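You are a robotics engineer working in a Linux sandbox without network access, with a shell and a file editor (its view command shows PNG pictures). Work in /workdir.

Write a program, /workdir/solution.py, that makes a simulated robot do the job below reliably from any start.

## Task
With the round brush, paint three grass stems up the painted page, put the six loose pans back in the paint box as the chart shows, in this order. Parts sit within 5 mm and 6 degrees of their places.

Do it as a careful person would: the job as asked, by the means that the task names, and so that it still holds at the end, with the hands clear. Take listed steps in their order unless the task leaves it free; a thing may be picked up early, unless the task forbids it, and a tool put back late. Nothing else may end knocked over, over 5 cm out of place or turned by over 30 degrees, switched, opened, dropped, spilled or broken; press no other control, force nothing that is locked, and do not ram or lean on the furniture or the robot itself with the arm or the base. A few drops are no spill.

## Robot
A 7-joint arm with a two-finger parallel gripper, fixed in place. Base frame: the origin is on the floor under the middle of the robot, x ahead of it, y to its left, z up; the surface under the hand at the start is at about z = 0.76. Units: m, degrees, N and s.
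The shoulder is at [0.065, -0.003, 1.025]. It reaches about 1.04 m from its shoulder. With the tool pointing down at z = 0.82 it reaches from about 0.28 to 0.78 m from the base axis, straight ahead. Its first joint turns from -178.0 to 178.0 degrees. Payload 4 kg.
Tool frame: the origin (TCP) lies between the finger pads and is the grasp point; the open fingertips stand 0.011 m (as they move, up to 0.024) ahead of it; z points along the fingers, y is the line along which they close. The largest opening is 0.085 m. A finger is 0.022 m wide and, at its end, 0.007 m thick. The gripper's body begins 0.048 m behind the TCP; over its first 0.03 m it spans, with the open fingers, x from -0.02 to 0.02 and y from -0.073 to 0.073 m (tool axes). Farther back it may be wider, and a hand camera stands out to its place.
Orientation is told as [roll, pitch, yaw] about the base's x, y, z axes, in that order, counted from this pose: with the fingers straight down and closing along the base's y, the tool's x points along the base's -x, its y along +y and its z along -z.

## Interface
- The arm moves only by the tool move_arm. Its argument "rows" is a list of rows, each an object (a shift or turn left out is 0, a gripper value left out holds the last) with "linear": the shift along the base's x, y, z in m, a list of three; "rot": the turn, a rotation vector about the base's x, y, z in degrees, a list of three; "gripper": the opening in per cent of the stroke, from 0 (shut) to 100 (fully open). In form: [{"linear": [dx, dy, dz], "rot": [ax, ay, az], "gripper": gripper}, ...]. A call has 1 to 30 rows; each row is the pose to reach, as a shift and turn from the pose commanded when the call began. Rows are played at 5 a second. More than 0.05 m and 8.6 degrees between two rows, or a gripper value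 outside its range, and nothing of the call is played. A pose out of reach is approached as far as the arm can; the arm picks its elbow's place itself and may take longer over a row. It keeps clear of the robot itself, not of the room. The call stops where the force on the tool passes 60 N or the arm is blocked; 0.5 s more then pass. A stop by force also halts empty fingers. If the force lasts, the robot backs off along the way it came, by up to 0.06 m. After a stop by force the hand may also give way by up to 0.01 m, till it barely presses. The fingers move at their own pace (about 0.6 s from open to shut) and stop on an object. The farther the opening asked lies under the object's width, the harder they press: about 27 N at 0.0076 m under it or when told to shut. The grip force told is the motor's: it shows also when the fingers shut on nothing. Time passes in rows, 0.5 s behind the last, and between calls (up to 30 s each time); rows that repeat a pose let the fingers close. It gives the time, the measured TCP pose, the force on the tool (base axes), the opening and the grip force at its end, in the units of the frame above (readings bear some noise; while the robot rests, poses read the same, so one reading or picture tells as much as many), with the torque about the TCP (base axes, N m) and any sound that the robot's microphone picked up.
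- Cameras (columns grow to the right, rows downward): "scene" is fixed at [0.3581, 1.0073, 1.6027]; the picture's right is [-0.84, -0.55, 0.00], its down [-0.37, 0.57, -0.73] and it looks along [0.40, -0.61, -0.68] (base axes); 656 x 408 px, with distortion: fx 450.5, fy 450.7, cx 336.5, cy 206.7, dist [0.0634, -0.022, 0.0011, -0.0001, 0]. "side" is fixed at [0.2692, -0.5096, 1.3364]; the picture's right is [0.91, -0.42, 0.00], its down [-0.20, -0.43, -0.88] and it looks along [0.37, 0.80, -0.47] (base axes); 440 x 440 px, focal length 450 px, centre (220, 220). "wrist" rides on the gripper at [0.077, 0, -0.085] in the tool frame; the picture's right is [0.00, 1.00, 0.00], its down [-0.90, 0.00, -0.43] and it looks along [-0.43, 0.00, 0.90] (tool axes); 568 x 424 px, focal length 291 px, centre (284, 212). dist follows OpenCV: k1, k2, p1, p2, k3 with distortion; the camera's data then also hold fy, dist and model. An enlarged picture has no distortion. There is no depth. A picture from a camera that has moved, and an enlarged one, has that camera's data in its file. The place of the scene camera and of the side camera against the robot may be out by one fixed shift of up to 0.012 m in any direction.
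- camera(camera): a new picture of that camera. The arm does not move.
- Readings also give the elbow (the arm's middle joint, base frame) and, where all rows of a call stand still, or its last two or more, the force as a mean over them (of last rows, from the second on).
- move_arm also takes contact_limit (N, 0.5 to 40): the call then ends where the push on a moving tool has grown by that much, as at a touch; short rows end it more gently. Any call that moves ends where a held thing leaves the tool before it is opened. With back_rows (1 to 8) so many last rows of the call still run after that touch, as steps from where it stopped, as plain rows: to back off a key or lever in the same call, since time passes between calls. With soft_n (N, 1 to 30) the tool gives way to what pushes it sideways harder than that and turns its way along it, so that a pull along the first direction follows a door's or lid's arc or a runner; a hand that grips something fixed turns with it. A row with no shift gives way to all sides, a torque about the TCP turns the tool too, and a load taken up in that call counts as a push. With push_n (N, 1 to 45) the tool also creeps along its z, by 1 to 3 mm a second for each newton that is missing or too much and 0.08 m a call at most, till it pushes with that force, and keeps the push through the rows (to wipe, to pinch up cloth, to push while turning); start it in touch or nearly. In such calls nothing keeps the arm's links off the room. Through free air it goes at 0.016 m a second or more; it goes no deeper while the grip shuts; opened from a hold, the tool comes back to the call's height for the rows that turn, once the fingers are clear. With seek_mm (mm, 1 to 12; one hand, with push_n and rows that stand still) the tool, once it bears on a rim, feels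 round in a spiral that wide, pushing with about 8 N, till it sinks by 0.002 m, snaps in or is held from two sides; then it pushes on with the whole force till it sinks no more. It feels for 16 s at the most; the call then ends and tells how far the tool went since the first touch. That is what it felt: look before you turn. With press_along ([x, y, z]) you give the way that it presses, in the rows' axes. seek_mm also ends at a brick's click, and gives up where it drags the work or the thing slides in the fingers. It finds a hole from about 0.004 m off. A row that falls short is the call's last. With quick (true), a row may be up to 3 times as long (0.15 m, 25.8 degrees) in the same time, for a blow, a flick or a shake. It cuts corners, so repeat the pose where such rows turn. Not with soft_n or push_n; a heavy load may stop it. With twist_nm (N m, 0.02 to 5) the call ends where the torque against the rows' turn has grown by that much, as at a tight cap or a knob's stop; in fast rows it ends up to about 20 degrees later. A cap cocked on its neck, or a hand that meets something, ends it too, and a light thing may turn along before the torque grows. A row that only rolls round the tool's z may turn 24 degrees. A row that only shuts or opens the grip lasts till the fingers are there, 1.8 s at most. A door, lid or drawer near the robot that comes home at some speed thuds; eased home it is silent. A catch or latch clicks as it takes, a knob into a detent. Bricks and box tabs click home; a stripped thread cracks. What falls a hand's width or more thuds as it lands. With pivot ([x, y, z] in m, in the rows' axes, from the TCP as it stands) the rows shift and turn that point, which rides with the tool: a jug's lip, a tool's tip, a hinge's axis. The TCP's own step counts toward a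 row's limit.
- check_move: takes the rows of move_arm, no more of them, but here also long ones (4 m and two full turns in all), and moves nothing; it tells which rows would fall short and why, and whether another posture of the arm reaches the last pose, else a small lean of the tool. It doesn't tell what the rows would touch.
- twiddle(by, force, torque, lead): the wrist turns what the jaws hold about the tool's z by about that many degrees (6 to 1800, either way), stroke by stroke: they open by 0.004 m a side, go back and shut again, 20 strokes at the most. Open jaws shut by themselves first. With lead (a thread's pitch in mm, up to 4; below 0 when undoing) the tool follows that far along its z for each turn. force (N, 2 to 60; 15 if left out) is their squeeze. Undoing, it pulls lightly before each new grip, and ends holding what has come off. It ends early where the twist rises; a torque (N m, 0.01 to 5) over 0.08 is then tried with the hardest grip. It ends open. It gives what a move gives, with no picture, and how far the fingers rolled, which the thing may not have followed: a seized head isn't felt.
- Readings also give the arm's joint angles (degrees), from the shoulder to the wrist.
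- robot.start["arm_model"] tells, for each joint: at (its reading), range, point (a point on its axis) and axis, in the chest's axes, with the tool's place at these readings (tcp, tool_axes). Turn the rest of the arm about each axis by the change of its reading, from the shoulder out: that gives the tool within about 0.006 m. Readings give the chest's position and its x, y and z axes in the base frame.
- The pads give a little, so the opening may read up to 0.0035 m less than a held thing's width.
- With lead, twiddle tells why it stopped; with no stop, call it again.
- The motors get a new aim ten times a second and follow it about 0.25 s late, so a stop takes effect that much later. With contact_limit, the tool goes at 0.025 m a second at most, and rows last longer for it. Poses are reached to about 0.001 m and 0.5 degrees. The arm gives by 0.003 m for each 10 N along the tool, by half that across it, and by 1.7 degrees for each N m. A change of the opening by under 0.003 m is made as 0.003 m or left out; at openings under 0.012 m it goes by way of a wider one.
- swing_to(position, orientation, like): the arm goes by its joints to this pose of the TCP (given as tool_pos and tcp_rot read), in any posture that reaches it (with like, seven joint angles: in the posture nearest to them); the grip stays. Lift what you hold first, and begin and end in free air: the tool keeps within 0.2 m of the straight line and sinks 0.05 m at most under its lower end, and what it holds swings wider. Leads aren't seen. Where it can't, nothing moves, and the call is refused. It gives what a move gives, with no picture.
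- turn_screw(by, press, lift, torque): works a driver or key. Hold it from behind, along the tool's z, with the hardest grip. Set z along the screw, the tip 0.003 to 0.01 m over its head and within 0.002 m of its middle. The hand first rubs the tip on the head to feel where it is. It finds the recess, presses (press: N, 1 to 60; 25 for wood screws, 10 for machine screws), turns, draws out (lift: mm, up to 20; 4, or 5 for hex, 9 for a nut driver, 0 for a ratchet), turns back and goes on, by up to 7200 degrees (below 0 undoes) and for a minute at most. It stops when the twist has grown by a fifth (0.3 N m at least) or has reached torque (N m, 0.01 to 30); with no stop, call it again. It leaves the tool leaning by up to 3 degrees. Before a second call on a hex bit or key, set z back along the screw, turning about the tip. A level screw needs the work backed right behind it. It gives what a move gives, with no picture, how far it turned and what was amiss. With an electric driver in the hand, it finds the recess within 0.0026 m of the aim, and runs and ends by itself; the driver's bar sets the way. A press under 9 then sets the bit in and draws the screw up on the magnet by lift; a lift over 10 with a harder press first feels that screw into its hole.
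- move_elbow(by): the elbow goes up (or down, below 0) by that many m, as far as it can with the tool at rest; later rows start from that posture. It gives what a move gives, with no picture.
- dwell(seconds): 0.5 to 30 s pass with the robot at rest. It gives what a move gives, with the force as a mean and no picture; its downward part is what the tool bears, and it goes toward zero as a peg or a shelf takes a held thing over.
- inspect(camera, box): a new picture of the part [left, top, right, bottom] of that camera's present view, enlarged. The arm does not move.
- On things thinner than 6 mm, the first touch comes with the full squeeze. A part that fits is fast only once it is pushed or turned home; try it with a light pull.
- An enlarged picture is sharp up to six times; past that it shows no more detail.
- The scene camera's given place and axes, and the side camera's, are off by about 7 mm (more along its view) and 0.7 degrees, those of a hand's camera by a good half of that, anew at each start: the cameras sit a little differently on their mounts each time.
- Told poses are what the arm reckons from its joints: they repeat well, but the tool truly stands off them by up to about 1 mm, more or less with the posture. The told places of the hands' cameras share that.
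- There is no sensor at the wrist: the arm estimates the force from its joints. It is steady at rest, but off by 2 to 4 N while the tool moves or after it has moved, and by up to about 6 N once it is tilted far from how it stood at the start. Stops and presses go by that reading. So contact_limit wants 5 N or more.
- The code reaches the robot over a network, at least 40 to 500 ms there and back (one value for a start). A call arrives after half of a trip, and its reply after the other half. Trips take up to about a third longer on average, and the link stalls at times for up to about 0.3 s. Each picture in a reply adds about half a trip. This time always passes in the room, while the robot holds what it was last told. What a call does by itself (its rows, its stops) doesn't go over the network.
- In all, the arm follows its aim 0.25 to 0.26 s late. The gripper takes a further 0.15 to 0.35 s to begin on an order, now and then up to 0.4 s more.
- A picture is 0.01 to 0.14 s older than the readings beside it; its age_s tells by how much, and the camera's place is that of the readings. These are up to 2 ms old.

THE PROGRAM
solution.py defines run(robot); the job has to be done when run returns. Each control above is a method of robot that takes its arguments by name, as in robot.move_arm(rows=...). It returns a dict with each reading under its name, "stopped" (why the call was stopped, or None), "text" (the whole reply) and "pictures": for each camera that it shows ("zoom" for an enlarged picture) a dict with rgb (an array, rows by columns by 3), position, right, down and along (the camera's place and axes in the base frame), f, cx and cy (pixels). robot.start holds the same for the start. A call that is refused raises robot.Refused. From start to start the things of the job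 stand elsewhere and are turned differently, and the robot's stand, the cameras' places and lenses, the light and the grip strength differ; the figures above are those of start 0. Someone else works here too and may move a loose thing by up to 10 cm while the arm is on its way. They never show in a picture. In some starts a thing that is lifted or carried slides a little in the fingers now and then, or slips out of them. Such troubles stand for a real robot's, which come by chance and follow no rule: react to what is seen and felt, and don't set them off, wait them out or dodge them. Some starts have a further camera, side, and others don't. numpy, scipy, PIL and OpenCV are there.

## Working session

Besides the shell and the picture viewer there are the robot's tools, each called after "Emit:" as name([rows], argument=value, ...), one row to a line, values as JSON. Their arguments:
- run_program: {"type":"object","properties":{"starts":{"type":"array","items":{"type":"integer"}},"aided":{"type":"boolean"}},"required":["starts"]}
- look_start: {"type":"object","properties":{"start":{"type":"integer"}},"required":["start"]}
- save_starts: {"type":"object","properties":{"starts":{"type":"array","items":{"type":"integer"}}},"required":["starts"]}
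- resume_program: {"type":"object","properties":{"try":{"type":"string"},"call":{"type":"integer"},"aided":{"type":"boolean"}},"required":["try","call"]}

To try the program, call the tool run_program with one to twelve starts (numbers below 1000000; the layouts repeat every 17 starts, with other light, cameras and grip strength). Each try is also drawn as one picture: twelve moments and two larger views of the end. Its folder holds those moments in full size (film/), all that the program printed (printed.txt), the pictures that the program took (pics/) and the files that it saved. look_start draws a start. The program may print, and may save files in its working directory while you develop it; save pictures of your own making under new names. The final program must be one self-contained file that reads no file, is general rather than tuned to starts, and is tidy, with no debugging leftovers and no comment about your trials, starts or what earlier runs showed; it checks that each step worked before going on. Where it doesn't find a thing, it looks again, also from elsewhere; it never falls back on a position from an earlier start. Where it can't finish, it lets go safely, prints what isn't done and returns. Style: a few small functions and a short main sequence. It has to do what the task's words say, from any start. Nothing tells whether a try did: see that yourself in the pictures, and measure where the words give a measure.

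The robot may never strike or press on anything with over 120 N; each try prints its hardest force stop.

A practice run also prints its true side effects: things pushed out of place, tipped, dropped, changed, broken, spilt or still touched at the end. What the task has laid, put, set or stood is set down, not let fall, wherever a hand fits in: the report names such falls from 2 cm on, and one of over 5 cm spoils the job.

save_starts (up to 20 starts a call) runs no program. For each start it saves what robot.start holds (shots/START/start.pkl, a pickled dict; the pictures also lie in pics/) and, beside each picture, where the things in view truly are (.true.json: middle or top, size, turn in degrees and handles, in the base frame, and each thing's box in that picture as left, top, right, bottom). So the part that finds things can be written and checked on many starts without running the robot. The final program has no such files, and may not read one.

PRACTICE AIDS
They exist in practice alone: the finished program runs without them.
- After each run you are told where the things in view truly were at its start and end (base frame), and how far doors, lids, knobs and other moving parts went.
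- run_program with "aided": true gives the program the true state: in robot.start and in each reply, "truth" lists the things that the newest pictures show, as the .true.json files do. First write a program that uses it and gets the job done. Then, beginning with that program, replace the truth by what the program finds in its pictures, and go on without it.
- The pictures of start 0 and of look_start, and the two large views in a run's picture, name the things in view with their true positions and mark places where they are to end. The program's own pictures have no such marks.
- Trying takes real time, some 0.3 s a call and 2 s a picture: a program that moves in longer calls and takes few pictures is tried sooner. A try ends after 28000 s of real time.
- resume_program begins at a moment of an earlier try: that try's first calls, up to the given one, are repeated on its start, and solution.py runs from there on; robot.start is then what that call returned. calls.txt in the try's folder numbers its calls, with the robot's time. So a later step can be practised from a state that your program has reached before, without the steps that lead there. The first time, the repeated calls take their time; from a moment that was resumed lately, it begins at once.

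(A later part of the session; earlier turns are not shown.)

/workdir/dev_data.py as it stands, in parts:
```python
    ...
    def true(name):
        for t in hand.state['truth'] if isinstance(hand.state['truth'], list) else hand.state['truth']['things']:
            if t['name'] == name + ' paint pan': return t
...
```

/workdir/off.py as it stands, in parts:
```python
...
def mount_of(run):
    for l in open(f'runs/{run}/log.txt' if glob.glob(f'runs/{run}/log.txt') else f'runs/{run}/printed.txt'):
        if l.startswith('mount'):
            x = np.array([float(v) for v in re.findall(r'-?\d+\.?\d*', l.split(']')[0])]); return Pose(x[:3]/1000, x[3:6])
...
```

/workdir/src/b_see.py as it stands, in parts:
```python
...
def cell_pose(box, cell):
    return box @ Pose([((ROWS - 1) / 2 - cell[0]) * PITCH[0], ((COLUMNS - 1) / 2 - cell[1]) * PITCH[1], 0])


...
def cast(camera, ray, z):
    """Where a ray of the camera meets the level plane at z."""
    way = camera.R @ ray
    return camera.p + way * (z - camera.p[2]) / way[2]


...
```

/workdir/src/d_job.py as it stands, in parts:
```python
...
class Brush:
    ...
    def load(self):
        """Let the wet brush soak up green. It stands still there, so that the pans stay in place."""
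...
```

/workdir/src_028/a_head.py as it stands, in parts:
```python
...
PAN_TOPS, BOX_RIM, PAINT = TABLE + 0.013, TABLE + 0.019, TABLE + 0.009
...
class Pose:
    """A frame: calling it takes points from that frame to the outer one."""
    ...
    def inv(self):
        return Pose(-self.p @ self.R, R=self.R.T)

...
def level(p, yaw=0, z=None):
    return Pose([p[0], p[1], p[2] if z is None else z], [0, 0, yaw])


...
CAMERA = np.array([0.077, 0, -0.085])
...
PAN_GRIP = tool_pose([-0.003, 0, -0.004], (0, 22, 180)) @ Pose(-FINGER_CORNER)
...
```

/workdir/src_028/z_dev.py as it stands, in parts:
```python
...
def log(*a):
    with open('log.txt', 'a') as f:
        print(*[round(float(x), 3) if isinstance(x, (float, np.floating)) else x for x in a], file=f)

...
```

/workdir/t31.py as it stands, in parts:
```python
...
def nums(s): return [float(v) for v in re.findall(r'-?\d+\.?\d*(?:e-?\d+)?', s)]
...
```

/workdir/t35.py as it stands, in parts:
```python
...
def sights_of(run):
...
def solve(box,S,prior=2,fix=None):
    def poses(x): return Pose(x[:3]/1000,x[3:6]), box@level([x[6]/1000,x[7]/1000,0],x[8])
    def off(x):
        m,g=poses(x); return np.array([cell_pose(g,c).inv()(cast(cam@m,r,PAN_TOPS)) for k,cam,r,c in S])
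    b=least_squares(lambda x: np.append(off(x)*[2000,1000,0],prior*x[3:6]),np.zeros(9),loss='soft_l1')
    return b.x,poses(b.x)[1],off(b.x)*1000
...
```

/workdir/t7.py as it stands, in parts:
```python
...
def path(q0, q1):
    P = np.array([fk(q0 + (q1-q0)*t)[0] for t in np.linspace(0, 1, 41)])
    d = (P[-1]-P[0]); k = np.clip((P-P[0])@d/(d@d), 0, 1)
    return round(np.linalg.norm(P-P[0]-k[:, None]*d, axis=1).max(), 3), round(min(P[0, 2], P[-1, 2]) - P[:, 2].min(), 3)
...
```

```bash
cd /workdir; cat src/d_job.py
```

```text
# ---------------------------------------------------------------- finding the things

class Desk:
    """Where the things stand, and which colour belongs in which empty cell."""

    def __init__(self, hand):
        hand.rise(1.0)
        hand.grip(0.085)
        hand.swing(tool_pose([0.66, 0.22, 1.14], (0, 25, 180)), (0, 70, -20))
        self.survey = [hand.look()]
        self.box = self.search(hand, 'paint box', 0.6, lambda view: spot_box(view, (0.7, 0.2)))
        self.study_box(hand)
        self.page = self.search(hand, 'painted page', 0.5, lambda view: spot_page(
            view, level((0.7, 0.3, PAPER)), 0.35, range(-24, 25, 2), 0.002))
        self.jar = self.search(hand, 'water jar', 0.6, lambda view: spot_jar(view, (0.75, 0.2), 0.45))
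        self.study_jar(hand)
        self.study_chart(hand)
        self.study_page(hand)

    def search(self, hand, name, enough, spot):
        """Spot a thing in the pictures from high up, taking more from other places where needed."""
        places = [(0.72, 0.2), (0.6, 0.4), (0.6, 0.0), (0.78, 0.0), (0.72, 0.42)]
        for k, place in enumerate(places):
            if k == len(self.survey):
                hand.view_from([*place, TABLE], 0.48)
                self.survey.append(hand.look())
            pose, score = spot(self.survey[k])
            log(name, k, pose.p, pose.yaw, score)
            if score > enough:
                return pose
        raise Trouble(f'the {name} was not found')

    def study_box(self, hand):
        views = []
        for tilt, yaw in (5, 180), (30, 180), (22, 240):
            hand.view_from(self.box.p, 0.29, tilt, self.box.yaw + yaw)
            views.append(hand.look(self.box, BOX))
        hand.mount, self.box = calibrate(views, self.box)
        for view in views + self.survey:
            view.camera = view.camera @ hand.mount
        self.colours, self.filled = read_cells(views + self.survey, self.box)
        greenness = np.where(self.filled, self.colours @ [-2, 1, -1], -1)
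        self.green = cell_pose(self.box, np.unravel_index(greenness.argmax(), greenness.shape))
        log('box', self.box.p, self.box.yaw, 'green', self.green.p)

    def check_box(self, hand):
        """Look at the box anew, in case it has been pushed."""
        hand.view_from(self.box.p, 0.32, 10, self.box.yaw + 180)
        view = hand.look()
        box, score = spot_box(view, self.box.p)
        box = spot_rims(view, box)[0]
        log('check box', self.box.inv()(box.p) * 1000, box.yaw - self.box.yaw, score)
        if score > 0.6 and (np.linalg.norm(box.p - self.box.p) > 0.004 or abs(box.yaw - self.box.yaw) > 2):
            self.box = box

    def study_jar(self, hand):
        hand.view_from(self.jar.p, 0.40, 35)
        jar, score = spot_jar(hand.look(), self.jar.p, 0.05)
        log('jar', jar.p, score)
        if score > 0.6:
            self.jar = jar

    def study_chart(self, hand):
        for bearing in 20, 35, 5, -15:
            hand.move(Pose(rpy=(0, 0, bearing)) @ tool_pose([0.83, 0, 1.26], (0, 60, 180)))
            self.chart, score = read_chart(hand.look(), self.colours, self.filled)
            log('chart', score)
            if score > 0.85:
                return
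        raise Trouble('the chart was not found')

    def study_page(self, hand):
        for tilt in 30, 35, 20:
            hand.view_from(self.page([0, PAGE[1] / 2, 0]), 0.33, tilt, self.page.yaw + 265)
            page, score = spot_page(hand.look(), self.page, 0.08, np.arange(-3, 3.1, 0.5), 0.001)
            log('page', page.p, page.yaw, score)
            shift, self.page = np.linalg.norm(page.p - self.page.p), page
            if score > 0.5 and shift < 0.03:
                return
        raise Trouble('the painted page does not show clearly')

    def ground(self, point):
        """The height of what lies under a point."""
        if footprint(self.box, BOX)(point):
            return PAN_TOPS
        return PAPER if footprint(self.page, PAGE + 0.03)(point) else TABLE


# ---------------------------------------------------------------- painting

def facing_out(towards, reach, z, tilt):
    """A pose of the tool that lies in the arm's own plane."""
    bearing = np.degrees(np.arctan2(towards[1], towards[0] - SHOULDER[0]))
    return level(SHOULDER, bearing, 0) @ tool_pose([reach, 0, z], (0, tilt, 180))


def bend_wrist(hand, desk, *tilts):
    """Over the box, go through poses from which the wrist can bend either way."""
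    hand.rise(0.92)
    for tilt in tilts:
        hand.go(facing_out(desk.box.p, 0.58 + 0.002 * tilt, 0.975, tilt), enough=0.05)


def find_brush(hand, desk, places):
    """Look for the brush round the given places, and then further off."""
    for shift, distance in ((0, 0, 0), 0.33), ((-0.06, -0.06, 0), 0.45), ((0.06, 0, 0), 0.45):
        for near in places:
            hand.view_from(near + shift, distance, 15, 195)
            view = hand.look()
            brush, score = spot_brush(view, level(near, z=PAPER + BRUSH_RADIUS), 0.18, range(0, 180, 4), 0.002)
            log('brush', brush.p, brush.yaw, score)
            if score > 0.7:
                ground = max(desk.ground(point) for point in brush([[-0.03, 0, 0], [0, 0, 0], [0.03, 0, 0]]))
                brush.p = cast(view.camera, view.camera.inv()(brush.p), ground + BRUSH_RADIUS)
                view = hand.look(brush, [0.24, 0.08])
                found = [spot_brush(view, brush, 0.03, np.arange(-3, 3.1, 0.5) + way, 0.0007) for way in (0, 180)]
                log('  ', [(b.p, b.yaw, s) for b, s in found])
                return max(found, key=lambda pair: pair[1])[0]
    raise Trouble('the round brush was not found')


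def holds_brush(hand):
    return 0.006 < hand.gap < 0.015


class Brush:
    """The round brush: taken by its belly, held upright and moved by its tip."""

    def __init__(self, hand, desk):
        self.hand, self.desk, self.swivel = hand, desk, 0
        self.places, self.rest, self.blank = [desk.page([-PAGE[0] / 2, 0, 0])], None, {}

    def take(self):
        hand = self.hand
        brush = find_brush(hand, self.desk, self.places)
        self.places.insert(0, brush.p)
        hand.swing(brush @ Pose([-0.09, 0, 0.14]) @ BRUSH_GRIP, (-20, 65, (brush.yaw - 20) % 360 - 180))
        hand.go(brush @ Pose([-0.01, 0, 0.06]) @ BRUSH_GRIP, enough=0.03)
        brush, score = spot_brush(hand.look(), brush, 0.02, np.arange(-4, 4.1, 0.5), 0.0007)
        log('brush again', brush.p, brush.yaw, score)
        if score < 0.7:
            raise Trouble('the brush is no longer where it was')
        self.rest, self.swivel = self.rest or brush, 0
        hand.grip(0.03)
        hand.go((brush @ BRUSH_GRIP).up(0.015))
        hand.feel_down((brush @ BRUSH_GRIP).p[2], 0.002)
        hand.grip(0)
        hand.rise(0.92)
        if not holds_brush(hand):
            raise Trouble('the brush could not be picked up')
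        bend_wrist(hand, self.desk, 20, 73)

    def go(self, tip, facing=15, step=0.04):
        self.hand.go(Pose(tip, (0, 93, facing + 180)) @ held_tip(self.swivel).inv(), step)

    def check(self):
        """See how the brush sits in the fingers, over the bare table between the box and the jar."""
        hand = self.hand
        self.go([*(self.desk.jar.p + self.desk.green.p)[:2] / 2, OVER_JARS])
        self.swivel = brush_swivel(hand.look(hand.pose @ held_tip(0) @ Pose(rpy=(0, 90, 0)), [0.08, 0.02]), hand.pose)
        if abs(self.swivel) > 15:
            raise Trouble('the brush has turned in the fingers')

    def touch(self, point, facing=15):
        """Set the tip down on a point; gives the height at which it met something."""
        self.go(point + [0, 0, 0.045], facing)
        self.go(point + [0, 0, 0.016], facing, 0.01)
        if not self.hand.feel_down(self.hand.pose.p[2] - 0.03):
            raise Trouble('the brush met nothing')
        z = (self.hand.pose @ held_tip(self.swivel)).p[2]
        log('touch', z - point[2])
        return z

    def rinse(self):
        """Swish the brush in the jar."""
        x, y, _ = self.desk.jar.p
        self.go([*self.desk.green.p[:2], OVER_JARS])
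        self.check()
        self.go([x, y, OVER_JARS])
        self.go([x, y, WATER - 0.014], step=0.015)
        self.hand.play([{'linear': [0, 0.008 * np.sin(k * np.pi / 4), 0]} for k in range(1, 17)])
        self.go([x, y, OVER_JARS], step=0.02)
        self.check()

    def load(self):
        """Let the wet brush soak up green. It stands still there, so that the pans stay in place."""
        x, y, _ = self.desk.green.p
        self.rinse()
        self.go([x, y, OVER_JARS])
        self.touch(np.array([x, y, PAINT]))
        self.hand.call(self.hand.robot.dwell, seconds=12)
        self.hand.rise(self.hand.pose.p[2] + 0.05)

    def stroke(self, lane):
        """Draw a stem up the page; gives the share of it that shows afterwards."""
        line = self.desk.page @ Pose([STEM_FOOT + (STEM - PAGE[0]) / 2, lane, 0])
        foot, head, watch = line([[-STEM / 2, 0, 0], [STEM / 2, 0, 0], [-0.08 - STEM / 2, -0.13, 0.05]])
        self.go(watch, 70)
        blank = self.blank.setdefault(lane, self.hand.look(line, [STEM + 0.02, 0.04]))
        press = [0, 0, self.touch(foot, 75) - PAPER - 0.0014]
        self.go(foot + press, 75)
        self.go(head + press, 75, 0.006)
        self.hand.rise(self.hand.pose.p[2] + 0.04)
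        self.go(watch, 70)
        share = painted_share(blank, self.hand.look(line, [STEM + 0.02, 0.04]), line)
        log('stem', share)
        return share

    def put_back(self):
        """Lay the brush where it lay at first; if it has left the fingers, note where."""
        hand = self.hand
        held, here = holds_brush(hand), hand.pose
        bend_wrist(hand, self.desk, *([73, 20] if here.R[2, 2] > -0.7 else [20]))
        if held:
            lying = self.rest @ Pose([BRUSH_LENGTH / 2, 0, 0]) @ held_tip(self.swivel).inv()
            hand.go(lying @ Pose([0.07, 0, -0.12]), enough=0.05)
            hand.go(lying.up(0.03))
            hand.feel_down(lying.p[2], 0.001)
            hand.grip(0.03)
            hand.rise(0.92)
        else:
            self.places.insert(0, level(here.p, z=PAPER).p)
        hand.grip(0.085)


def paint_stems(hand, desk):
    """Paint a stem in each lane, going over faint ones again. Gives what is left undone."""
    brush, lanes, last = Brush(hand, desk), list(LANES), ''
    for _ in range(9):
        try:
            if not holds_brush(hand):
                brush.take()
            if not lanes:
                brush.rinse()
                brush.put_back()
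                return []
            brush.load()
            if brush.stroke(lanes[0]) > 0.8:
                lanes.pop(0)
        except Trouble as trouble:
            log('TROUBLE', trouble)
            last = f' ({trouble})'
            with suppress(Trouble):
                brush.put_back()
    if holds_brush(hand):
        brush.put_back()
    return [f'{len(lanes)} stems are not painted{last}' if lanes else f'the brush may not be back{last}']


# ---------------------------------------------------------------- putting the pans back

def pans_on_table(hand, desk, near, distance):
    hand.view_from(near, distance, 0)
    in_box = footprint(desk.box, BOX + 0.01)
    return loose_pans(hand.look(), level(near, z=TABLE + PAN[2]), [0.2, 0.4], lambda points: ~in_box(points))


def pans_near(hand, desk, near, colour):
    near = level(near, z=PAN_TOPS)
    hand.view_from(near.p, 0.23, 10, desk.box.yaw + 180)
    return pans_like(hand.look(near, [0.18, 0.18]), near.p, 0.075, colour)


def sort_pans(hand, desk):
    """Which loose pan belongs in which empty cell, as {cell: (pose, colour)}."""
    cells, pans = [tuple(cell) for cell in np.argwhere(~desk.filled)], []
    for offset in (-0.21, 0), (-0.26, 0.18), (-0.26, -0.18), (-0.12, -0.2), (-0.12, 0.2):
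        pans += [new for new in pans_on_table(hand, desk, desk.box([*offset, 0]), 0.38)
                 if all(np.linalg.norm(new[0].p - pan.p) > 0.02 for pan, _ in pans)]
        if len(pans) >= len(cells):
            break
    gaps = np.array([[colour_gap(desk.chart[cell], colour) for _, colour in pans] for cell in cells])
    log(gaps.round())
    return {cells[i]: pans[j] for i, j in zip(*linear_sum_assignment(gaps))}


def on_floor(pan):
    """Whether a pan stands on the floor of the box."""
    return abs(pan.p[2] - PAN_TOPS) < 0.004 and pan.tilt < 9


def holds_pan(hand):
    return abs(hand.gap - PAN[1]) < 0.003


def clear_of(tool, floors):
    """The tool's pose, moved up or down till its two fingertips just clear their floors."""
    tips = tool([FINGER_CORNER + [0, side * PAN[1] / 2, 0] for side in (1, -1)])
    return tool.up((np.asarray(floors) + 0.0012 - tips[:, 2]).max())


def free_place(view, desk, cell):
    """The middle of the room that the pans round a cell leave."""
    off = {}
    for side, step in ('far', (-1, 0)), ('near', (1, 0)), ('left', (0, -1)), ('right', (0, 1)):
        other = np.add(cell, step)
        if other.tolist() in np.argwhere(desk.filled).tolist():
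            place = cell_pose(desk.box, other)
            pan, share = best_fit(view, [place @ Pose([0.001, y, 0]) for y in (0, 0.004, -0.004)], LEVEL)
            log('    ', side, (place.inv()(pan.p)[:2] * 1000).round(1), round(pan.yaw, 1), round(share, 2))
            if share > 0.5:
                off[side] = place.inv()(pan.p)[0 if step[0] else 1]
    if not off:
        raise Trouble('the box is no longer where it was')
    left, right = off.get('left', 0.0015), off.get('right', -0.0015)
    if left < right - 0.0012:
        raise Trouble('the pans beside a cell leave too little room')
    return cell_pose(desk.box, cell) @ Pose([off.get('near', off.get('far', 0) - 0.001), (left + right) / 2, 0])


def unwind(hand, desk):
    """Go back to the plain posture if the wrist has flipped over or the elbow has wandered aside."""
    joints = hand.state['joint angles']
    if max(abs(joints[2]), abs(joints[4])) > 60 or joints[5] < 0:
        log('unwind', joints)
        hand.rise(1.0)
        hand.swing(facing_out(desk.box.p, 0.58, 1.0, 0), (0, 70, -20))


def reach_into(hand, hollow, gap=0.03):
    """Put the fingertips into a hollow and spread them. Gives the tool's pose in the hollow's frame."""
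    dip = max(0, np.degrees(np.arcsin(-hollow.R[2, 0])))
    tool = hollow @ tool_pose([-0.009 + dip / 6000, 0, -0.003], (0, 22 + dip, 180)) @ Pose(-NARROW_CORNER)
    hand.grip(0.018)
    hand.go(tool.up(0.01), 0.02)
    hand.feel_down(tool.p[2], 0.001)
    hand.grip(gap)
    return hollow.inv() @ hand.pose


def draw_out(hand):
    hand.grip(0.018)
    hand.rise(hand.pose.p[2] + 0.03)


class Pan:
    """A loose pan on its way to its cell. `pose` is where its top is thought to be."""

    def __init__(self, hand, desk, cell, loose):
        self.hand, self.desk, self.cell = hand, desk, cell
        self.pose, self.colour = loose[cell]
        self.others = [colour for other, (_, colour) in loose.items() if other != cell]
        self.spot = self.last_seen = self.pose
        self.wall = {0: 1, COLUMNS - 1: -1}.get(cell[1], 0)  # on which side the box's wall is
        self.grip, self.dropped = None, False

    def is_it(self, pose, colour):
        """Whether a pan that is seen is this one, and not a like one that stands in its own cell."""
        taken = (footprint(cell_pose(self.desk.box, cell), PITCH) for cell in np.argwhere(self.desk.filled))
        if on_floor(pose) and any(covers(pose.p) for covers in taken):
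            return False
        return colour_gap(self.colour, colour) < min([SAME_COLOUR] + [colour_gap(c, colour) for c in self.others])

    def sightings(self):
        """Look round the pan's last places, then over the table, then over the box."""
        hand, desk = self.hand, self.desk
        yield from pans_near(hand, desk, self.pose.p, self.colour)
        yield from pans_on_table(hand, desk, self.spot.p, 0.30)
        yield from pans_near(hand, desk, self.last_seen.p, self.colour)
        for y in 0.12, -0.12:
            yield from pans_on_table(hand, desk, desk.box([-0.25, y, 0]), 0.38)
        for x, y in (-0.13, 0.05), (-0.13, -0.05), (0.04, 0.05), (0.04, -0.05):
            yield from pans_near(hand, desk, desk.box([x, y, 0]), self.colour)

    def shows_at(self, guess):
        """Hover over a place and measure how the pan lies there, if it does."""
        hand = self.hand
        hand.go((level(guess.p, guess.yaw) @ PAN_GRIP).up(0.04))
        hand.grip(0.056)
        view = hand.look(level(guess.p, guess.yaw), [0.05, 0.07])
        pose, share = (fit_lying if self.dropped or self.hemmed_in(guess) else fit_pan)(view, guess)
        log('pan', pose.p, pose.yaw, pose.tilt, share, colour_gap(self.colour, paint_colour(view, pose)))
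        if share < 0.6 or not self.is_it(pose, paint_colour(view, pose)):
            return False
        self.pose = self.last_seen = pose
        return True

    def find(self):
        likely = (pose for pose, colour in self.sightings() if self.is_it(pose, colour))
        return self.shows_at(self.pose) or any(map(self.shows_at, likely))

    def hemmed_in(self, pose):
        """Whether the box leaves no room for the fingers at the ends of a pan there."""
        return footprint(self.desk.box, BOX + 0.006)(pose(lattice([0.024, 0.072], 0.012))).any()

    def sits_within(self, metres, degrees):
        off = cell_pose(self.desk.box, self.cell).inv() @ self.pose
        log('off', (off.p * 1000).round(1), off.yaw, off.tilt)
        return on_floor(self.pose) and np.linalg.norm(off.p) < metres and max(abs(off.yaw), off.tilt) < degrees

    def nudge(self):
        """Shift the pan to the middle of its cell."""
        log('nudge')
        grip = reach_into(self.hand, level(self.pose.p, self.pose.yaw, PAN_TOPS))
        self.pose = cell_pose(self.desk.box, self.cell)
        self.hand.move(self.pose @ grip, 0.001, contact_limit=8)
        draw_out(self.hand)

    def make_room(self):
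        """Push back the pans at the sides of the empty cells of this column."""
        log('make room')
        for row in np.flatnonzero(~self.desk.filled[:, self.cell[1]]):
            hollow = cell_pose(self.desk.box, (row, self.cell[1])) @ Pose([0.004, -0.0025 * self.wall, -0.002])
            reach_into(self.hand, hollow, 0.028 if self.wall else 0.033)
            draw_out(self.hand)

    def lift_out(self):
        """Take the pan from inside its hollow, where nothing is in the way, and set it on the table."""
        hand = self.hand
        while self.hemmed_in(self.spot):
            self.spot = Pose([-0.02, 0, 0]) @ self.spot
        grip = reach_into(hand, self.pose)
        hand.rise(hand.pose.p[2] + max(0.015, BOX_RIM + 0.028 - self.pose.p[2]))
        hand.go(level(self.spot.p, self.spot.yaw, BOX_RIM + 0.028) @ grip, 0.03)
        hand.go((self.spot @ grip).up(0.01), 0.02)
        hand.feel_down((self.spot @ grip).p[2], 0.001)
        draw_out(hand)
        self.pose, self.dropped = self.spot, False

    def take(self):
        """Grip the pan by the top of its ends and lift it."""
        hand, self.spot = self.hand, level(self.pose.p, self.pose.yaw, TABLE + PAN[2])
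        hand.go((self.spot @ PAN_GRIP).up(0.008), 0.02)
        hand.feel_down((self.spot @ PAN_GRIP).p[2], 0.002)
        log('take', ((self.spot @ PAN_GRIP).inv() @ hand.pose).p * 1000)
        hand.grip(PAN[1] - 0.008)
        self.grip = self.spot.inv() @ hand.pose
        hand.rise(hand.pose.p[2] + BOX_RIM + 0.017 - self.spot.p[2])
        if not holds_pan(hand):
            raise Trouble('a pan could not be picked up')

    def see_grip(self):
        """See how the held pan sits in the fingers now."""
        hand = self.hand
        guess = hand.pose @ self.grip.inv()
        pose, share = fit_pan(hand.look(guess, [0.045, 0.06]), guess, HELD)
        log('held', ((off := PAN_GRIP @ hand.pose.inv() @ pose).p * 1000).round(2), Rotation.from_matrix(off.R).as_euler('xyz', degrees=True).round(1), share)
        if share < 0.5 or not holds_pan(hand):
            raise Trouble('a pan slipped in the fingers')
        self.pose, self.grip = pose, pose.inv() @ hand.pose

    def seat(self):
        """Dip the held pan's far edge into its cell, push the column together with it, then lower it."""
        hand, place = self.hand, cell_pose(self.desk.box, self.cell)
        hand.go(place @ Pose([-0.065, 0, 0.023]) @ self.grip, 0.03)
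        place = free_place(hand.look(place, [0.085, 0.145]), self.desk, self.cell)
        floors = [BOX_RIM if self.wall == side else PAN_TOPS for side in (-1, 1)]
        dip = np.clip(190 * (REACH - np.linalg.norm((place.p - SHOULDER)[:2])), 0, 12)
        turn = Pose(rpy=(7 * self.wall, dip, 0))
        near_edge = turn([-PAN[0] / 2, -self.wall * PAN[1] / 2, 0])[2]

        def tool(x, y, height):
            """The tool's pose that holds the pan's near bottom edge that high over the tops of the others."""
            return place @ Pose([x, y, height - near_edge]) @ turn @ Pose([0, 0, PAN[2]]) @ self.grip

        for x, y in np.array([(1.6, 0), (2.2, 0), (2.2, -0.9), (2.2, 0.9), (2.7, -1.6), (2.7, 1.6)]) / 1000:
            hand.go(tool(-0.0025, y, 0.012))
            self.see_grip()
            hand.settle(tool(-0.0025, y, 0.0075))
            hand.feel_down(tool(-0.0025, y, 0.0012).p[2])
            log('dip', bool(hand.state['stopped']), (hand.pose.p - tool(-0.0025, y, 0.0012).p) * 1000)
            if hand.pose.p[2] < tool(0, y, 0.0035).p[2]:
                hand.move(tool(x, y, 0.0012), 0.001)
                low = clear_of(tool(x, y, 0), floors)
                wanted = low @ self.grip.inv()
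                hand.move(low, 0.0005, contact_limit=6)
                self.see_grip()
                miss = wanted.inv() @ self.pose
                log('in', (hand.pose.p - low.p) * 1000, miss.p * 1000, miss.tilt)
                if miss.p[2] < 0.0022 and miss.tilt < 4:
                    hand.grip(PAN[1] + 0.003)
                    hand.rise(hand.pose.p[2] + 0.022)
                    self.pose = place
                    return
            hand.rise(hand.pose.p[2] + 0.01)
        raise Trouble('a pan does not go into its cell')

    def let_go(self):
        """Set the pan back on the table if it is still held; else note where it left the hand."""
        hand = self.hand
        hand.rise(hand.pose.p[2] + 0.02)
        if holds_pan(hand) and not hand.move((self.spot @ PAN_GRIP).up(0.035), 0.03):
            hand.feel_down((self.spot @ PAN_GRIP).p[2], 0.001)
            hand.grip(0.056)
            self.pose = self.spot
        else:
            hand.grip(0.018)
            self.pose, self.dropped = level(hand.pose(FINGER_CORNER), hand.pose.yaw, BOX_RIM), True
        hand.rise(0.84)

    def put_back(self):
        """Bring the pan into its cell from wherever it lies, until it is seen to sit there."""
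        log('cell', *self.cell)
        self.desk.filled[self.cell] = False
        for _ in range(12):
            try:
                unwind(self.hand, self.desk)
                if not self.find():
                    return
                if self.sits_within(0.0028, 4.5):
                    self.desk.filled[self.cell] = True
                    return
                if self.sits_within(0.008, 12):
                    self.nudge()
                elif self.dropped or self.hemmed_in(self.pose):
                    self.lift_out()
                else:
                    self.take()
                    self.seat()
            except Trouble:
                log('TROUBLE', __import__('sys').exc_info()[1])
                with suppress(Trouble):
                    self.let_go()
                    self.desk.check_box(self.hand)
                    if not self.dropped:
                        self.make_room()


def put_pans_back(hand, desk):
    """Fill the near gaps first, each from its far end, then go over all once more. Gives what is left undone."""
    bend_wrist(hand, desk, 20)
    loose = sort_pans(hand, desk)
    cells = sorted(loose, key=lambda cell: (-desk.filled[:cell[0], cell[1]].sum(), cell[1], cell[0]))
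    for pan in 2 * [Pan(hand, desk, cell, loose) for cell in cells]:
        pan.put_back()
    return [f'the pan of row {row + 1}, column {column + 1} is not in' for row, column in np.argwhere(~desk.filled)]


def run(robot):
    hand, undone = Hand(robot), []
    try:
        desk = Desk(hand)
        undone += paint_stems(hand, desk)
        undone += put_pans_back(hand, desk)
    except Trouble as trouble:
        undone.append(f'the job was broken off ({trouble})')
    hand.leave()
    print('Not done: ' + '; '.join(undone) if undone else 'Done.')
```

```bash
cd /workdir; ls runs | tail -40; cat t26.py; cat off.py; ls runs/032_*103* | head; nproc
```

```text
020_start13
020_start14
020_start16
021_start11
021_start14
021_start16
022_start11
022_start14
022_start2
022_start5
023_start2
024_start11
024_start14
024_start2
024_start5
025_start11
025_start14
025_start2
026_start17
026_start2
027_start17
027_start2
028_start34
028_start53
028_start72
028_start91
029_start53
029_start72
030_start11
030_start72
031_start14
031_start5
032_start100
032_start101
032_start102
032_start103
032_start104
032_start105
032_start106
032_start107
from off import *
import sys, os, pickle
import solution
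solution.log=lambda *a:None
def nums(s): return [float(v) for v in re.findall(r'-?\d+\.?\d*(?:e-?\d+)?', s)]
def load(run):
    lg=f'runs/{run}/log.txt' if os.path.exists(f'runs/{run}/log.txt') else f'runs/{run}/printed.txt'
    L=open(lg).read().splitlines()
    b=[l for l in L if l.startswith('box [')]
    if not b: return
    x=nums(b[0]); box=level(x[:3],x[3])
    fs=sorted(glob.glob(f'runs/{run}/pics/*_[zw]*.json'))
    ns=[(int(os.path.basename(f)[:3]), 'zoom' in f, json.load(open(f))) for f in fs]
    z=[n for n,iz,p in ns if iz][:3]
    sv=[n for n,iz,p in ns if not iz and n>0][:1]
    ch=[n for n,iz,p in ns if not iz and p['position'][2]>1.3 and p['along'][0]>0.4]
    if not ch or len(z)<3: return
    views=[view(run,n) for n in z+sv]
    colours,filled=read_cells(views,box)
    return dict(run=run,box=box,colours=colours,filled=filled,chart=view(run,ch[0]),ns=ns)
if __name__=='__main__':
    D=[]
    for r in sorted(os.listdir('runs')):
        try: d=load(r)
        except Exception as e: d=None; print(r,'err',repr(e)[:80])
        if d: D.append(d)
    print(len(D),[d['run'] for d in D])
    seen={}
    for d in D: seen[d['run'].split('start')[1]]=d
    pickle.dump(list(seen.values()),open('v/charts.pkl','wb'))
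    print(list(seen))
import json, re, cv2, numpy as np, glob
from solution import *
def mount_of(run):
    for l in open(f'runs/{run}/log.txt' if glob.glob(f'runs/{run}/log.txt') else f'runs/{run}/printed.txt'):
        if l.startswith('mount'):
            x = np.array([float(v) for v in re.findall(r'-?\d+\.?\d*', l.split(']')[0])]); return Pose(x[:3]/1000, x[3:6])
def pic(run, n):
    f = glob.glob(f'runs/{run}/pics/{n:03d}_[zw]*.png')[0]
    p = json.load(open(f[:-3]+'json')); p['rgb'] = cv2.imread(f)[:, :, ::-1].copy(); return p
def view(run, n, gap=0.085, mount=None):
    return View(pic(run, n), mount or mount_of(run), gap)
def px(v, P): return v.centre + v.f*v.rays(np.asarray(P))
def draw(v, poses, size=HOLLOW, col=(255,0,255)):
    im = np.ascontiguousarray(np.clip(v.rgb*230,0,255).astype(np.uint8)[:,:,::-1])
    for p in poses:
        c = px(v, p(np.array([[1,1,0],[1,-1,0],[-1,-1,0],[-1,1,0]])*np.append(size/2,0)))-0.5
        cv2.polylines(im, [np.round(c*16).astype(np.int32)], True, col, 1, cv2.LINE_AA, 4)
    return im
def profile(v, pose):
    """position of edges on each side, mm from the middle"""
    out=[]
    for n in ([1,0,0],[-1,0,0],[0,1,0],[0,-1,0]):
        n=np.array(n); t=abs(n[[1,0,2]]); half=(HOLLOW/2)@abs(n[:2]); oth=(HOLLOW/2)@t[:2]
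        d=np.arange(half-0.003,half+0.003,0.00002)
        pts=pose(np.linspace(-.7,.7,20)[:,None,None]*oth*t+d[None,:,None]*n)
        pr=np.median(paleness(v.colours(pts)),0); s=gaussian_filter1d(pr,8,order=1)
        out.append((round(d[s.argmax()]*1000,2), round(d[s.argmin()]*1000,2)))
    return out
def truth0(s, name):
    for cam in ('scene','side','wrist'):
        for f in glob.glob(f'shots/{s%17}/pics/000_{cam}.true.json'):
            for t in json.load(open(f))['things']:
                if t['name']==name: return t
def page_truth(s):
    t=truth0(s,'painted page'); a=-np.array(t['axis']); a=a*np.sign(a[0]); return level(t['centre'], np.degrees(np.arctan2(a[1],a[0])), PAPER)
calls.txt
film
film.png
log.txt
pics
printed.txt
solution.py
2
```

```bash
cd /workdir; cat > t36.py <<'E'
from t35 import *
out={}
seen=set()
for r in sorted(os.listdir('runs'),reverse=True):
    s=r.split('start')[1]
    if s in seen or not os.path.exists(f'runs/{r}/log.txt'): continue
    try:
        box,S,ages=sights_of(r)
    except Exception as e:
        print(r,'err',repr(e)[:60]); continue
    seen.add(s); out[r]=(box,S)
    print(r,len(S),flush=True)
pickle.dump(out,open('v/sights.pkl','wb'))
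E
time python t36.py; python - <<'E'
import json
print(open('/workdir/shots/1/pics/000_scene.true.json').read()[:2500])
E
```

```text
032_start107 75
032_start106 75
032_start105 76
032_start104 74
032_start103 75
032_start102 68
032_start101 75
032_start100 75
031_start5 75
031_start14 75
030_start72 74
030_start11 73
029_start53 73
028_start91 75
028_start34 75
027_start2 75
027_start17 76
021_start16 73
020_start13 76
019_start15 75
019_start12 76
018_start1 75
{"time_s": 0.0, "things": [{"name": "round brush", "centre": [0.586, 0.405, 0.775], "size": [0.182, 0.012, 0.012], "yaw": 88.0, "tilt": 1, "foot_top_z": [0.767, 0.782], "box": [354, 265, 386, 313]}, {"name": "painted page", "centre": [0.724, 0.405, 0.769], "handles": [[0.611, 0.306, 0.769]], "moves": "turns", "axis": [-1.0, 0.03, 0.0], "pivot": [0.727, 0.516, 0.766], "now": -0.0, "shut_open": [0.0, 180.0], "box": [243, 234, 388, 324]}, {"name": "orange paint pan", "centre": [0.513, 0.004, 0.765], "size": [0.044, 0.027, 0.01], "yaw": 15.0, "tilt": 0, "foot_top_z": [0.76, 0.77], "box": [439, 206, 456, 216]}, {"name": "scarlet paint pan", "centre": [0.508, 0.23, 0.765], "size": [0.044, 0.027, 0.01], "yaw": -4.0, "tilt": 0, "foot_top_z": [0.76, 0.77], "box": [415, 251, 434, 265]}, {"name": "olive green paint pan", "centre": [0.501, 0.179, 0.765], "size": [0.044, 0.027, 0.01], "yaw": -7.0, "tilt": 0, "foot_top_z": [0.76, 0.77], "box": [424, 240, 443, 254]}, {"name": "lemon yellow paint pan", "centre": [0.519, -0.045, 0.765], "size": [0.044, 0.027, 0.01], "yaw": -1.0, "tilt": 0, "foot_top_z": [0.76, 0.77], "box": [441, 196, 458, 207]}, {"name": "sky blue paint pan", "centre": [0.522, 0.322, 0.765], "size": [0.044, 0.027, 0.01], "yaw": 10.0, "tilt": 0, "foot_top_z": [0.76, 0.77], "box": [398, 271, 417, 284]}, {"name":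 "mint green paint pan", "centre": [0.514, 0.081, 0.765], "size": [0.044, 0.027, 0.01], "yaw": -14.0, "tilt": 0, "foot_top_z": [0.76, 0.77], "box": [429, 219, 448, 232]}, {"name": "white paint pan", "centre": [0.59, 0.072, 0.768], "size": [0.044, 0.027, 0.01], "yaw": -95.0, "tilt": 0, "foot_top_z": [0.763, 0.774], "box": [407, 209, 420, 220]}, {"name": "blue grey paint pan", "centre": [0.617, 0.067, 0.768], "size": [0.044, 0.027, 0.01], "yaw": -95.0, "tilt": 0, "foot_top_z": [0.763, 0.774], "box": [398, 206, 413, 216]}, {"name": "forest green paint pan", "centre": [0.594, 0.116, 0.768], "size": [0.044, 0.027, 0.01], "yaw": -95.0, "tilt": 0, "foot_top_z": [0.763, 0.774], "box": [400, 217, 414, 228]}, {"name": "pine green paint pan", "centre": [0.621, 0.112, 0.768], "size": [0.044, 0.027, 0.01], "yaw": -95.0, "tilt": 0, "foot_top_z": [0.763, 0.774], "box": [391, 214, 407, 227]}, {"name": "raw umber paint pan", "centre": [0.644, 0.065, 0.768], "size": [0.044, 0.027, 0.01], "yaw": -95.0, "tilt": 0, "foot_top_z": [0.763, 0.774], "box": [389, 203, 404, 214]}, {"name": "ochre yellow paint pan", "centre": [0.598, 0.161, 0.768], "size": [0.044, 0.027, 0.01], 
real	3m29.658s
user	3m25.486s
sys	0m4.183s
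```

```bash
cd /workdir; cat > t37.py <<'E'
from t35 import *
D=pickle.load(open('v/sights.pkl','rb'))
def truth_box(s):
    # fit a grid to the true pan places
    T=json.load(open(f'shots/{s%17}/pics/000_scene.true.json'))['things']
    P=np.array([t['centre'][:2] for t in T if 'pan' in t['name'] and t['centre'][2]>0.767])
    return P
for prior in (2,10,20,40,100):
    E=[]
    for r,(box,S) in D.items():
        x,g,off=solve(box,S,prior)
        P=truth_box(int(r.split('start')[1]))
        C=np.array([cell_pose(g,c).p[:2] for c in np.ndindex(8,4)])
        idx=np.linalg.norm(P[:,None]-C,axis=2).argmin(1)
        d=(P-C[idx])*1000
        E.append([*d.mean(0),g.yaw,*x[:6],len(P)])
        if prior in (2,20): print(r,np.round(E[-1],2))
    E=np.array(E); print(prior,'mean',E.mean(0).round(2),'\n   std',E.std(0).round(2),'\n  ptp',np.ptp(E,axis=0).round(2))
E
python t37.py
```

```text
032_start107 [ 0.48  0.65 -5.75 -3.88  2.73  1.41  0.3  -0.    0.16  4.  ]
032_start106 [-1.36  0.05 -5.23  2.34 -3.18  0.42  0.07 -0.25  0.14  8.  ]Traceback (most recent call last):
  File "/workdir/t37.py", line 14, in <module>
    idx=np.linalg.norm(P[:,None]-C,axis=2).argmin(1)
                       ~~~~~~~~~^~
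ValueError: operands could not be broadcast together with shapes (0,1) (32,2) 
```

```bash
cd /workdir; ls shots; for s in 0 3 105; do ls shots/$s/pics 2>/dev/null; done; python - <<'E'
import json,glob
for s in range(17):
    o=[]
    for f in sorted(glob.glob(f'/workdir/shots/{s}/pics/*.true.json')):
        T=json.load(open(f))['things']; o.append(len([t for t in T if 'pan' in t['name'] and t['centre'][2]>0.767]))
    print(s,o)
E
```

```text
0
1
10
11
12
13
14
15
16
2
3
4
5
6
7
8
9
000_scene.json
000_scene.png
000_scene.true.json
000_side.json
000_side.png
000_side.true.json
000_wrist.json
000_wrist.png
000_wrist.true.json
000_scene.json
000_scene.png
000_scene.true.json
000_side.json
000_side.png
000_side.true.json
000_wrist.json
000_wrist.png
000_wrist.true.json
0 [0, 0, 0]
1 [8, 8, 8]
2 [8, 8, 8]
3 [0, 0, 0]
4 [8, 8, 8]
5 [4, 4, 4]
6 [1, 1, 1]
7 [0, 0, 0]
8 [5, 5, 5]
9 [1, 1, 1]
10 [2, 2, 2]
11 [5, 5, 5]
12 [0, 0, 0]
13 [8, 8, 8]
14 [5, 5, 5]
15 [5, 5, 5]
16 [0, 0, 0]
```

```bash
cd /workdir; cat > t37.py <<'E'
from t35 import *
D=pickle.load(open('v/sights.pkl','rb'))
for prior in (2,10,20,40,100):
    E=[]
    for r,(box,S) in D.items():
        x,g,off=solve(box,S,prior)
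        d=((g.p[:2]-[0.742,0.178]+0.025)%0.05-0.025)*1000
        E.append([*d,g.yaw,*x[:6]])
        if prior in (2,20): print(r,np.round(E[-1],2), g.p[:2].round(2))
    E=np.array(E); print(prior,'mean',E.mean(0).round(2),'\n   std',E.std(0).round(2),'\n  ptp',np.ptp(E,axis=0).round(2))
E
python t37.py
```

```text
032_start107 [-1.17 -0.17 -5.75 -3.88  2.73  1.41  0.3  -0.    0.16] [0.74 0.23]
032_start106 [ 0.15  1.04 -5.23  2.34 -3.18  0.42  0.07 -0.25  0.14] [0.69 0.18]
032_start105 [-2.2   0.81 -5.7  -2.59 -0.18 -4.14  0.27 -0.13  0.23] [0.69 0.13]
032_start104 [-0.71  0.89 -5.54  0.31  0.51  2.02  0.09  0.1   0.08] [0.64 0.23]
032_start103 [ 0.16 -0.33 -6.87 -1.47 -1.18  7.75  0.04 -0.11  1.28] [0.69 0.13]
032_start102 [-0.79 -0.16 -5.01  0.6   5.1  17.46 -0.04  0.1   0.25] [0.74 0.18]
032_start101 [ 0.23  0.77 -5.65  0.71  4.36  1.67 -0.27 -0.09  0.22] [0.74 0.18]
032_start100 [ 0.28 -0.46 -5.59  0.06 -4.9   3.71 -0.23 -0.1   0.3 ] [0.64 0.23]
031_start5 [-1.24 -1.04 -5.26  1.83  1.73 -1.2  -0.32 -0.03  0.25] [0.74 0.23]
031_start14 [ 0.19 -0.23 -5.39  0.51 -2.32 -2.93  0.17  0.05  0.11] [0.69 0.28]
030_start72 [-0.66 -0.01 -5.68  2.54 -1.26  5.87  0.18 -0.04  0.23] [0.69 0.18]
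030_start11 [-0.58  2.06 -5.63 -0.01  2.23  2.7  -0.02  0.17  0.17] [0.74 0.23]
029_start53 [-1.62  1.81 -5.38 -0.82  1.85 -7.67  0.03 -0.33  0.12] [0.64 0.23]
028_start91 [-2.51 -0.3  -5.28  0.76  1.37 -4.25  0.59 -0.21  0.12] [0.69 0.08]
028_start34 [-0.98 -0.37 -5.07  0.53  4.51 -1.92  0.08  0.56 -0.33] [0.74 0.18]
027_start2 [-1.61  0.16 -5.37  0.63  4.96 -2.5   0.15  0.03  0.17] [0.64 0.23]
027_start17 [-0.61  2.13 -5.15  1.33 -0.94 -4.65  0.03  0.61 -0.1 ] [0.74 0.18]
021_start16 [-1.36 -0.33 -5.37 -2.05  2.28  8.72  0.17  0.04  0.02] [0.74 0.18]
020_start13 [-0.45  1.29 -5.54 -1.18  0.14 -3.33  0.12  0.16 -0.01] [0.64 0.13]
019_start15 [ 0.01 -1.16 -5.38  2.76  0.18 -2.53 -0.42 -0.02  0.16] [0.64 0.23]
019_start12 [-1.2   0.9  -5.61  0.08 -0.36  0.5   0.21  0.29  0.13] [0.64 0.18]
018_start1 [-1.47 -0.76 -5.45 -1.37 -0.27  2.14  0.1  -0.06  0.29] [0.69 0.13]
2 mean [-0.82  0.3  -5.5   0.07  0.79  0.87  0.06  0.03  0.18] 
   std [0.78 0.94 0.36 1.64 2.58 5.42 0.22 0.22 0.28] 
  ptp [ 2.79  3.29  1.86  6.64  9.99 25.13  1.    0.94  1.62]
10 mean [-0.82  0.29 -5.33  0.42  0.57  0.8   0.02  0.01  0.01] 
   std [0.78 0.94 0.21 1.89 2.69 5.46 0.07 0.04 0.01] 
  ptp [ 2.74  3.31  0.82  7.52  9.43 25.18  0.35  0.16  0.03]
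032_start107 [-1.16 -0.16 -5.59 -3.69  1.33  0.98  0.02  0.    0.  ] [0.74 0.23]
032_start106 [ 0.17  1.06 -5.05  1.31 -3.56  0.37  0.   -0.01  0.  ] [0.69 0.18]
032_start105 [-2.18  0.84 -5.44 -2.97 -1.47 -4.51  0.02 -0.    0.  ] [0.69 0.13]
032_start104 [-0.7   0.89 -5.48  0.9   0.09  1.87  0.01  0.01  0.  ] [0.64 0.23]
032_start103 [ 0.24 -0.36 -5.59 -0.47 -1.41  7.73  0.   -0.    0.01] [0.69 0.13]
032_start102 [-0.8  -0.21 -4.78  1.39  5.3  17.5  -0.    0.    0.  ] [0.74 0.18]
032_start101 [ 0.24  0.73 -5.42  0.58  5.6   2.06 -0.01 -0.    0.  ] [0.74 0.18]
032_start100 [ 0.27 -0.46 -5.28 -0.08 -3.83  4.07 -0.02 -0.    0.  ] [0.64 0.23]
031_start5 [-1.26 -1.1  -5.02  2.01  3.26 -0.75 -0.02 -0.    0.  ] [0.74 0.23]
031_start14 [ 0.2  -0.22 -5.29  0.87 -3.15 -3.17  0.01  0.    0.  ] [0.69 0.28]
030_start72 [-0.63  0.01 -5.45  2.62 -2.11  5.61  0.01 -0.    0.  ] [0.69 0.18]
030_start11 [-0.58  2.05 -5.5   1.02  2.31  2.71 -0.    0.01  0.  ] [0.74 0.23]
029_start53 [-1.61  1.81 -5.2  -2.34  1.68 -7.68  0.   -0.01  0.  ] [0.64 0.23]
028_start91 [-2.46 -0.25 -5.13 -0.13 -1.47 -5.06  0.04 -0.01  0.  ] [0.69 0.08]
028_start34 [-1.04 -0.33 -5.48  2.83  4.15 -2.11  0.01  0.02 -0.  ] [0.74 0.18]
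027_start2 [-1.61  0.16 -5.21  0.98  4.24 -2.71  0.01  0.    0.  ] [0.64 0.23]
027_start17 [-0.63  2.12 -5.35  4.24 -1.05 -4.86  0.    0.02  0.  ] [0.74 0.18]
021_start16 [-1.35 -0.33 -5.35 -1.82  1.5   8.47  0.01  0.    0.  ] [0.74 0.18]
020_start13 [-0.45  1.28 -5.57 -0.41 -0.41 -3.54  0.01  0.01  0.  ] [0.64 0.13]
019_start15 [ 0.02 -1.19 -5.23  2.89  2.15 -1.92 -0.03 -0.    0.  ] [0.64 0.23]
019_start12 [-1.19  0.9  -5.53  1.64 -1.33  0.16  0.02  0.01  0.  ] [0.64 0.18]
018_start1 [-1.48 -0.75 -5.15 -1.32 -0.75  2.01  0.01 -0.    0.  ] [0.69 0.13]
20 mean [-0.82  0.3  -5.32  0.46  0.5   0.78  0.    0.    0.  ] 
   std [0.78 0.94 0.21 1.96 2.76 5.48 0.01 0.01 0.  ] 
  ptp [ 2.73  3.31  0.81  7.93  9.43 25.19  0.07  0.04  0.01]
40 mean [-0.82  0.3  -5.32  0.47  0.49  0.78  0.    0.    0.  ] 
   std [0.78 0.94 0.21 1.97 2.78 5.48 0.   0.   0.  ] 
  ptp [ 2.72  3.31  0.81  8.01  9.42 25.19  0.02  0.01  0.  ]
100 mean [-0.82  0.3  -5.32  0.47  0.48  0.78  0.    0.    0.  ] 
   std [0.78 0.94 0.21 1.98 2.79 5.48 0.   0.   0.  ] 
  ptp [ 2.72  3.31  0.81  8.03  9.42 25.19  0.    0.    0.  ]
```

```bash
cd /workdir; cat > t38.py <<'E'
from t35 import *
D=pickle.load(open('v/sights.pkl','rb'))
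def solve2(box,S,prior):
    def poses(x): return Pose(x[:3]/1000,x[3:6]), box@level([x[6]/1000,x[7]/1000,0],x[8])
    def off(x):
        m,g=poses(x); return np.array([cell_pose(g,c).inv()(cast(cam@m,r,PAN_TOPS)) for k,cam,r,c in S])
    b=least_squares(lambda x: np.append(off(x)*[2000,1000,0],np.array(prior)*x[3:6]),np.zeros(9),loss='soft_l1')
    return b.x,poses(b.x)[1],off(b.x)*1000
Rc=np.array([[0,1,0],[-0.9,0,-0.43],[-0.43,0,0.9]]).T
q=Pose(CAMERA,R=Rc).inv()(PAN_GRIP.inv().p); print(q)
R={}
for r,(box,S) in D.items():
    L=open(f'runs/{r}/log.txt').read().splitlines()
    H=np.array([nums(l)[:7] for l in L if l.startswith('held')])
    if len(H)<4: continue
    H=H[H[:,6]>0.6]
    m0=mount_of(r); y=np.median(H[:,1]); yaw=np.median(H[:,5])
    row=[]
    for prior in (2,2,2),(2,2,30),(4,4,30),(8,8,30),(30,30,30):
        x,g,off=solve2(box,S,prior); m=Pose(x[:3]/1000,x[3:6])
        d=(m(q)-m0(q))*1000
        R.setdefault(prior,[]).append([y-d[0],y+d[0],d[1],g.yaw]); row.append(round(y+d[0],2)); row.append(round(y-d[0],2))
    print(r,len(H),round(y,2),round(yaw,2),np.round(np.median(H[:,[0,2]],0),2),row)
for p in R: print(p,np.mean(R[p],0).round(2),np.std(R[p],0).round(2))
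E
python t38.py
```

```text
[-0.      0.0305  0.1298]
032_start107 16 0.06 -0.1 [ 1.37 -1.19] [np.float64(0.06), np.float64(0.07), np.float64(0.31), np.float64(-0.18), np.float64(0.31), np.float64(-0.18), np.float64(0.32), np.float64(-0.19), np.float64(0.33), np.float64(-0.2)]
032_start106 13 0.07 0.0 [ 0.73 -1.1 ] [np.float64(0.08), np.float64(0.06), np.float64(0.29), np.float64(-0.15), np.float64(0.04), np.float64(0.1), np.float64(-0.22), np.float64(0.36), np.float64(-0.36), np.float64(0.5)]
032_start105 15 0.78 -0.2 [-1.22 -1.37] [np.float64(0.79), np.float64(0.77), np.float64(1.14), np.float64(0.42), np.float64(1.0), np.float64(0.56), np.float64(0.87), np.float64(0.69), np.float64(0.81), np.float64(0.75)]
032_start104 12 1.02 -0.1 [-1.54 -1.17] [np.float64(1.03), np.float64(1.02), np.float64(1.16), np.float64(0.89), np.float64(1.27), np.float64(0.78), np.float64(1.38), np.float64(0.67), np.float64(1.45), np.float64(0.6)]
032_start103 176 3.4 -0.4 [ 0.83 -0.56] [np.float64(4.14), np.float64(2.66), np.float64(6.14), np.float64(0.66), np.float64(6.11), np.float64(0.69), np.float64(6.09), np.float64(0.71), np.float64(6.08), np.float64(0.72)]
032_start102 13 -1.35 -0.1 [ 1.42 -0.98] [np.float64(-1.35), np.float64(-1.35), np.float64(-0.92), np.float64(-1.78), np.float64(-0.8), np.float64(-1.9), np.float64(-0.7), np.float64(-2.0), np.float64(-0.64), np.float64(-2.06)]
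032_start101 14 0.65 -0.15 [ 1.3  -0.96] [np.float64(0.66), np.float64(0.64), np.float64(1.02), np.float64(0.28), np.float64(0.96), np.float64(0.34), np.float64(0.89), np.float64(0.41), np.float64(0.83), np.float64(0.47)]
032_start100 14 -0.86 -0.1 [ 2.34 -0.89] [np.float64(-0.85), np.float64(-0.87), np.float64(-0.4), np.float64(-1.32), np.float64(-0.47), np.float64(-1.25), np.float64(-0.56), np.float64(-1.16), np.float64(-0.61), np.float64(-1.11)]
031_start5 14 -0.94 0.0 [ 0.5  -1.04] [np.float64(-0.92), np.float64(-0.97), np.float64(-0.52), np.float64(-1.37), np.float64(-0.52), np.float64(-1.37), np.float64(-0.53), np.float64(-1.36), np.float64(-0.54), np.float64(-1.35)]
031_start14 14 -0.96 -0.2 [ 1.12 -0.86] [np.float64(-0.97), np.float64(-0.94), np.float64(-0.8), np.float64(-1.11), np.float64(-0.74), np.float64(-1.17), np.float64(-0.68), np.float64(-1.23), np.float64(-0.65), np.float64(-1.26)]
030_start72 28 -0.26 -0.1 [ 1.57 -1.58] [np.float64(-0.25), np.float64(-0.26), np.float64(0.11), np.float64(-0.62), np.float64(0.08), np.float64(-0.59), np.float64(0.05), np.float64(-0.56), np.float64(0.04), np.float64(-0.55)]
030_start11 16 1.54 0.0 [-1.76 -1.65] [np.float64(1.54), np.float64(1.55), np.float64(1.8), np.float64(1.29), np.float64(1.99), np.float64(1.1), np.float64(2.19), np.float64(0.9), np.float64(2.3), np.float64(0.79)]
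029_start53 27 0.59 0.0 [-1.23 -2.09] [np.float64(0.58), np.float64(0.6), np.float64(0.77), np.float64(0.41), np.float64(0.44), np.float64(0.74), np.float64(0.05), np.float64(1.13), np.float64(-0.17), np.float64(1.35)]
028_start91 18 -0.6 -0.1 [-0.41 -1.06] [np.float64(-0.6), np.float64(-0.6), np.float64(-0.4), np.float64(-0.8), np.float64(-0.63), np.float64(-0.57), np.float64(-0.86), np.float64(-0.34), np.float64(-0.97), np.float64(-0.23)]
028_start34 16 -1.12 0.05 [ 1.94 -0.76] [np.float64(-1.13), np.float64(-1.11), np.float64(-1.67), np.float64(-0.57), np.float64(-1.2), np.float64(-1.04), np.float64(-0.54), np.float64(-1.7), np.float64(-0.19), np.float64(-2.05)]
021_start16 54 -1.26 -0.1 [ 0.58 -1.24] [np.float64(-1.26), np.float64(-1.26), np.float64(-1.23), np.float64(-1.29), np.float64(-1.19), np.float64(-1.33), np.float64(-1.15), np.float64(-1.37), np.float64(-1.11), np.float64(-1.41)]
020_start13 14 -0.07 -0.05 [-0.98 -0.77] [np.float64(-0.08), np.float64(-0.06), np.float64(-0.09), np.float64(-0.05), np.float64(0.09), np.float64(-0.23), np.float64(0.26), np.float64(-0.4), np.float64(0.36), np.float64(-0.5)]
019_start15 14 -1.25 -0.1 [ 1.13 -0.9 ] [np.float64(-1.25), np.float64(-1.24), np.float64(-1.0), np.float64(-1.49), np.float64(-0.99), np.float64(-1.5), np.float64(-1.0), np.float64(-1.49), np.float64(-1.01), np.float64(-1.48)]
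019_start12 16 0.05 -0.1 [ 1.03 -1.  ] [np.float64(0.06), np.float64(0.04), np.float64(0.26), np.float64(-0.16), np.float64(0.53), np.float64(-0.43), np.float64(0.87), np.float64(-0.77), np.float64(1.08), np.float64(-0.98)]
(2, 2, 2) [-0.07  0.01  0.   -5.52] [1.05 1.28 0.01 0.38]
(2, 2, 30) [-0.36  0.31 -0.   -5.33] [0.86 1.64 0.02 0.21]
(4, 4, 30) [-0.38  0.33 -0.04 -5.33] [0.89 1.61 0.15 0.21]
(8, 8, 30) [-0.41  0.35 -0.09 -5.33] [0.96 1.6  0.38 0.22]
(30, 30, 30) [-0.42  0.37 -0.15 -5.34] [1.02 1.61 0.64 0.22]
```

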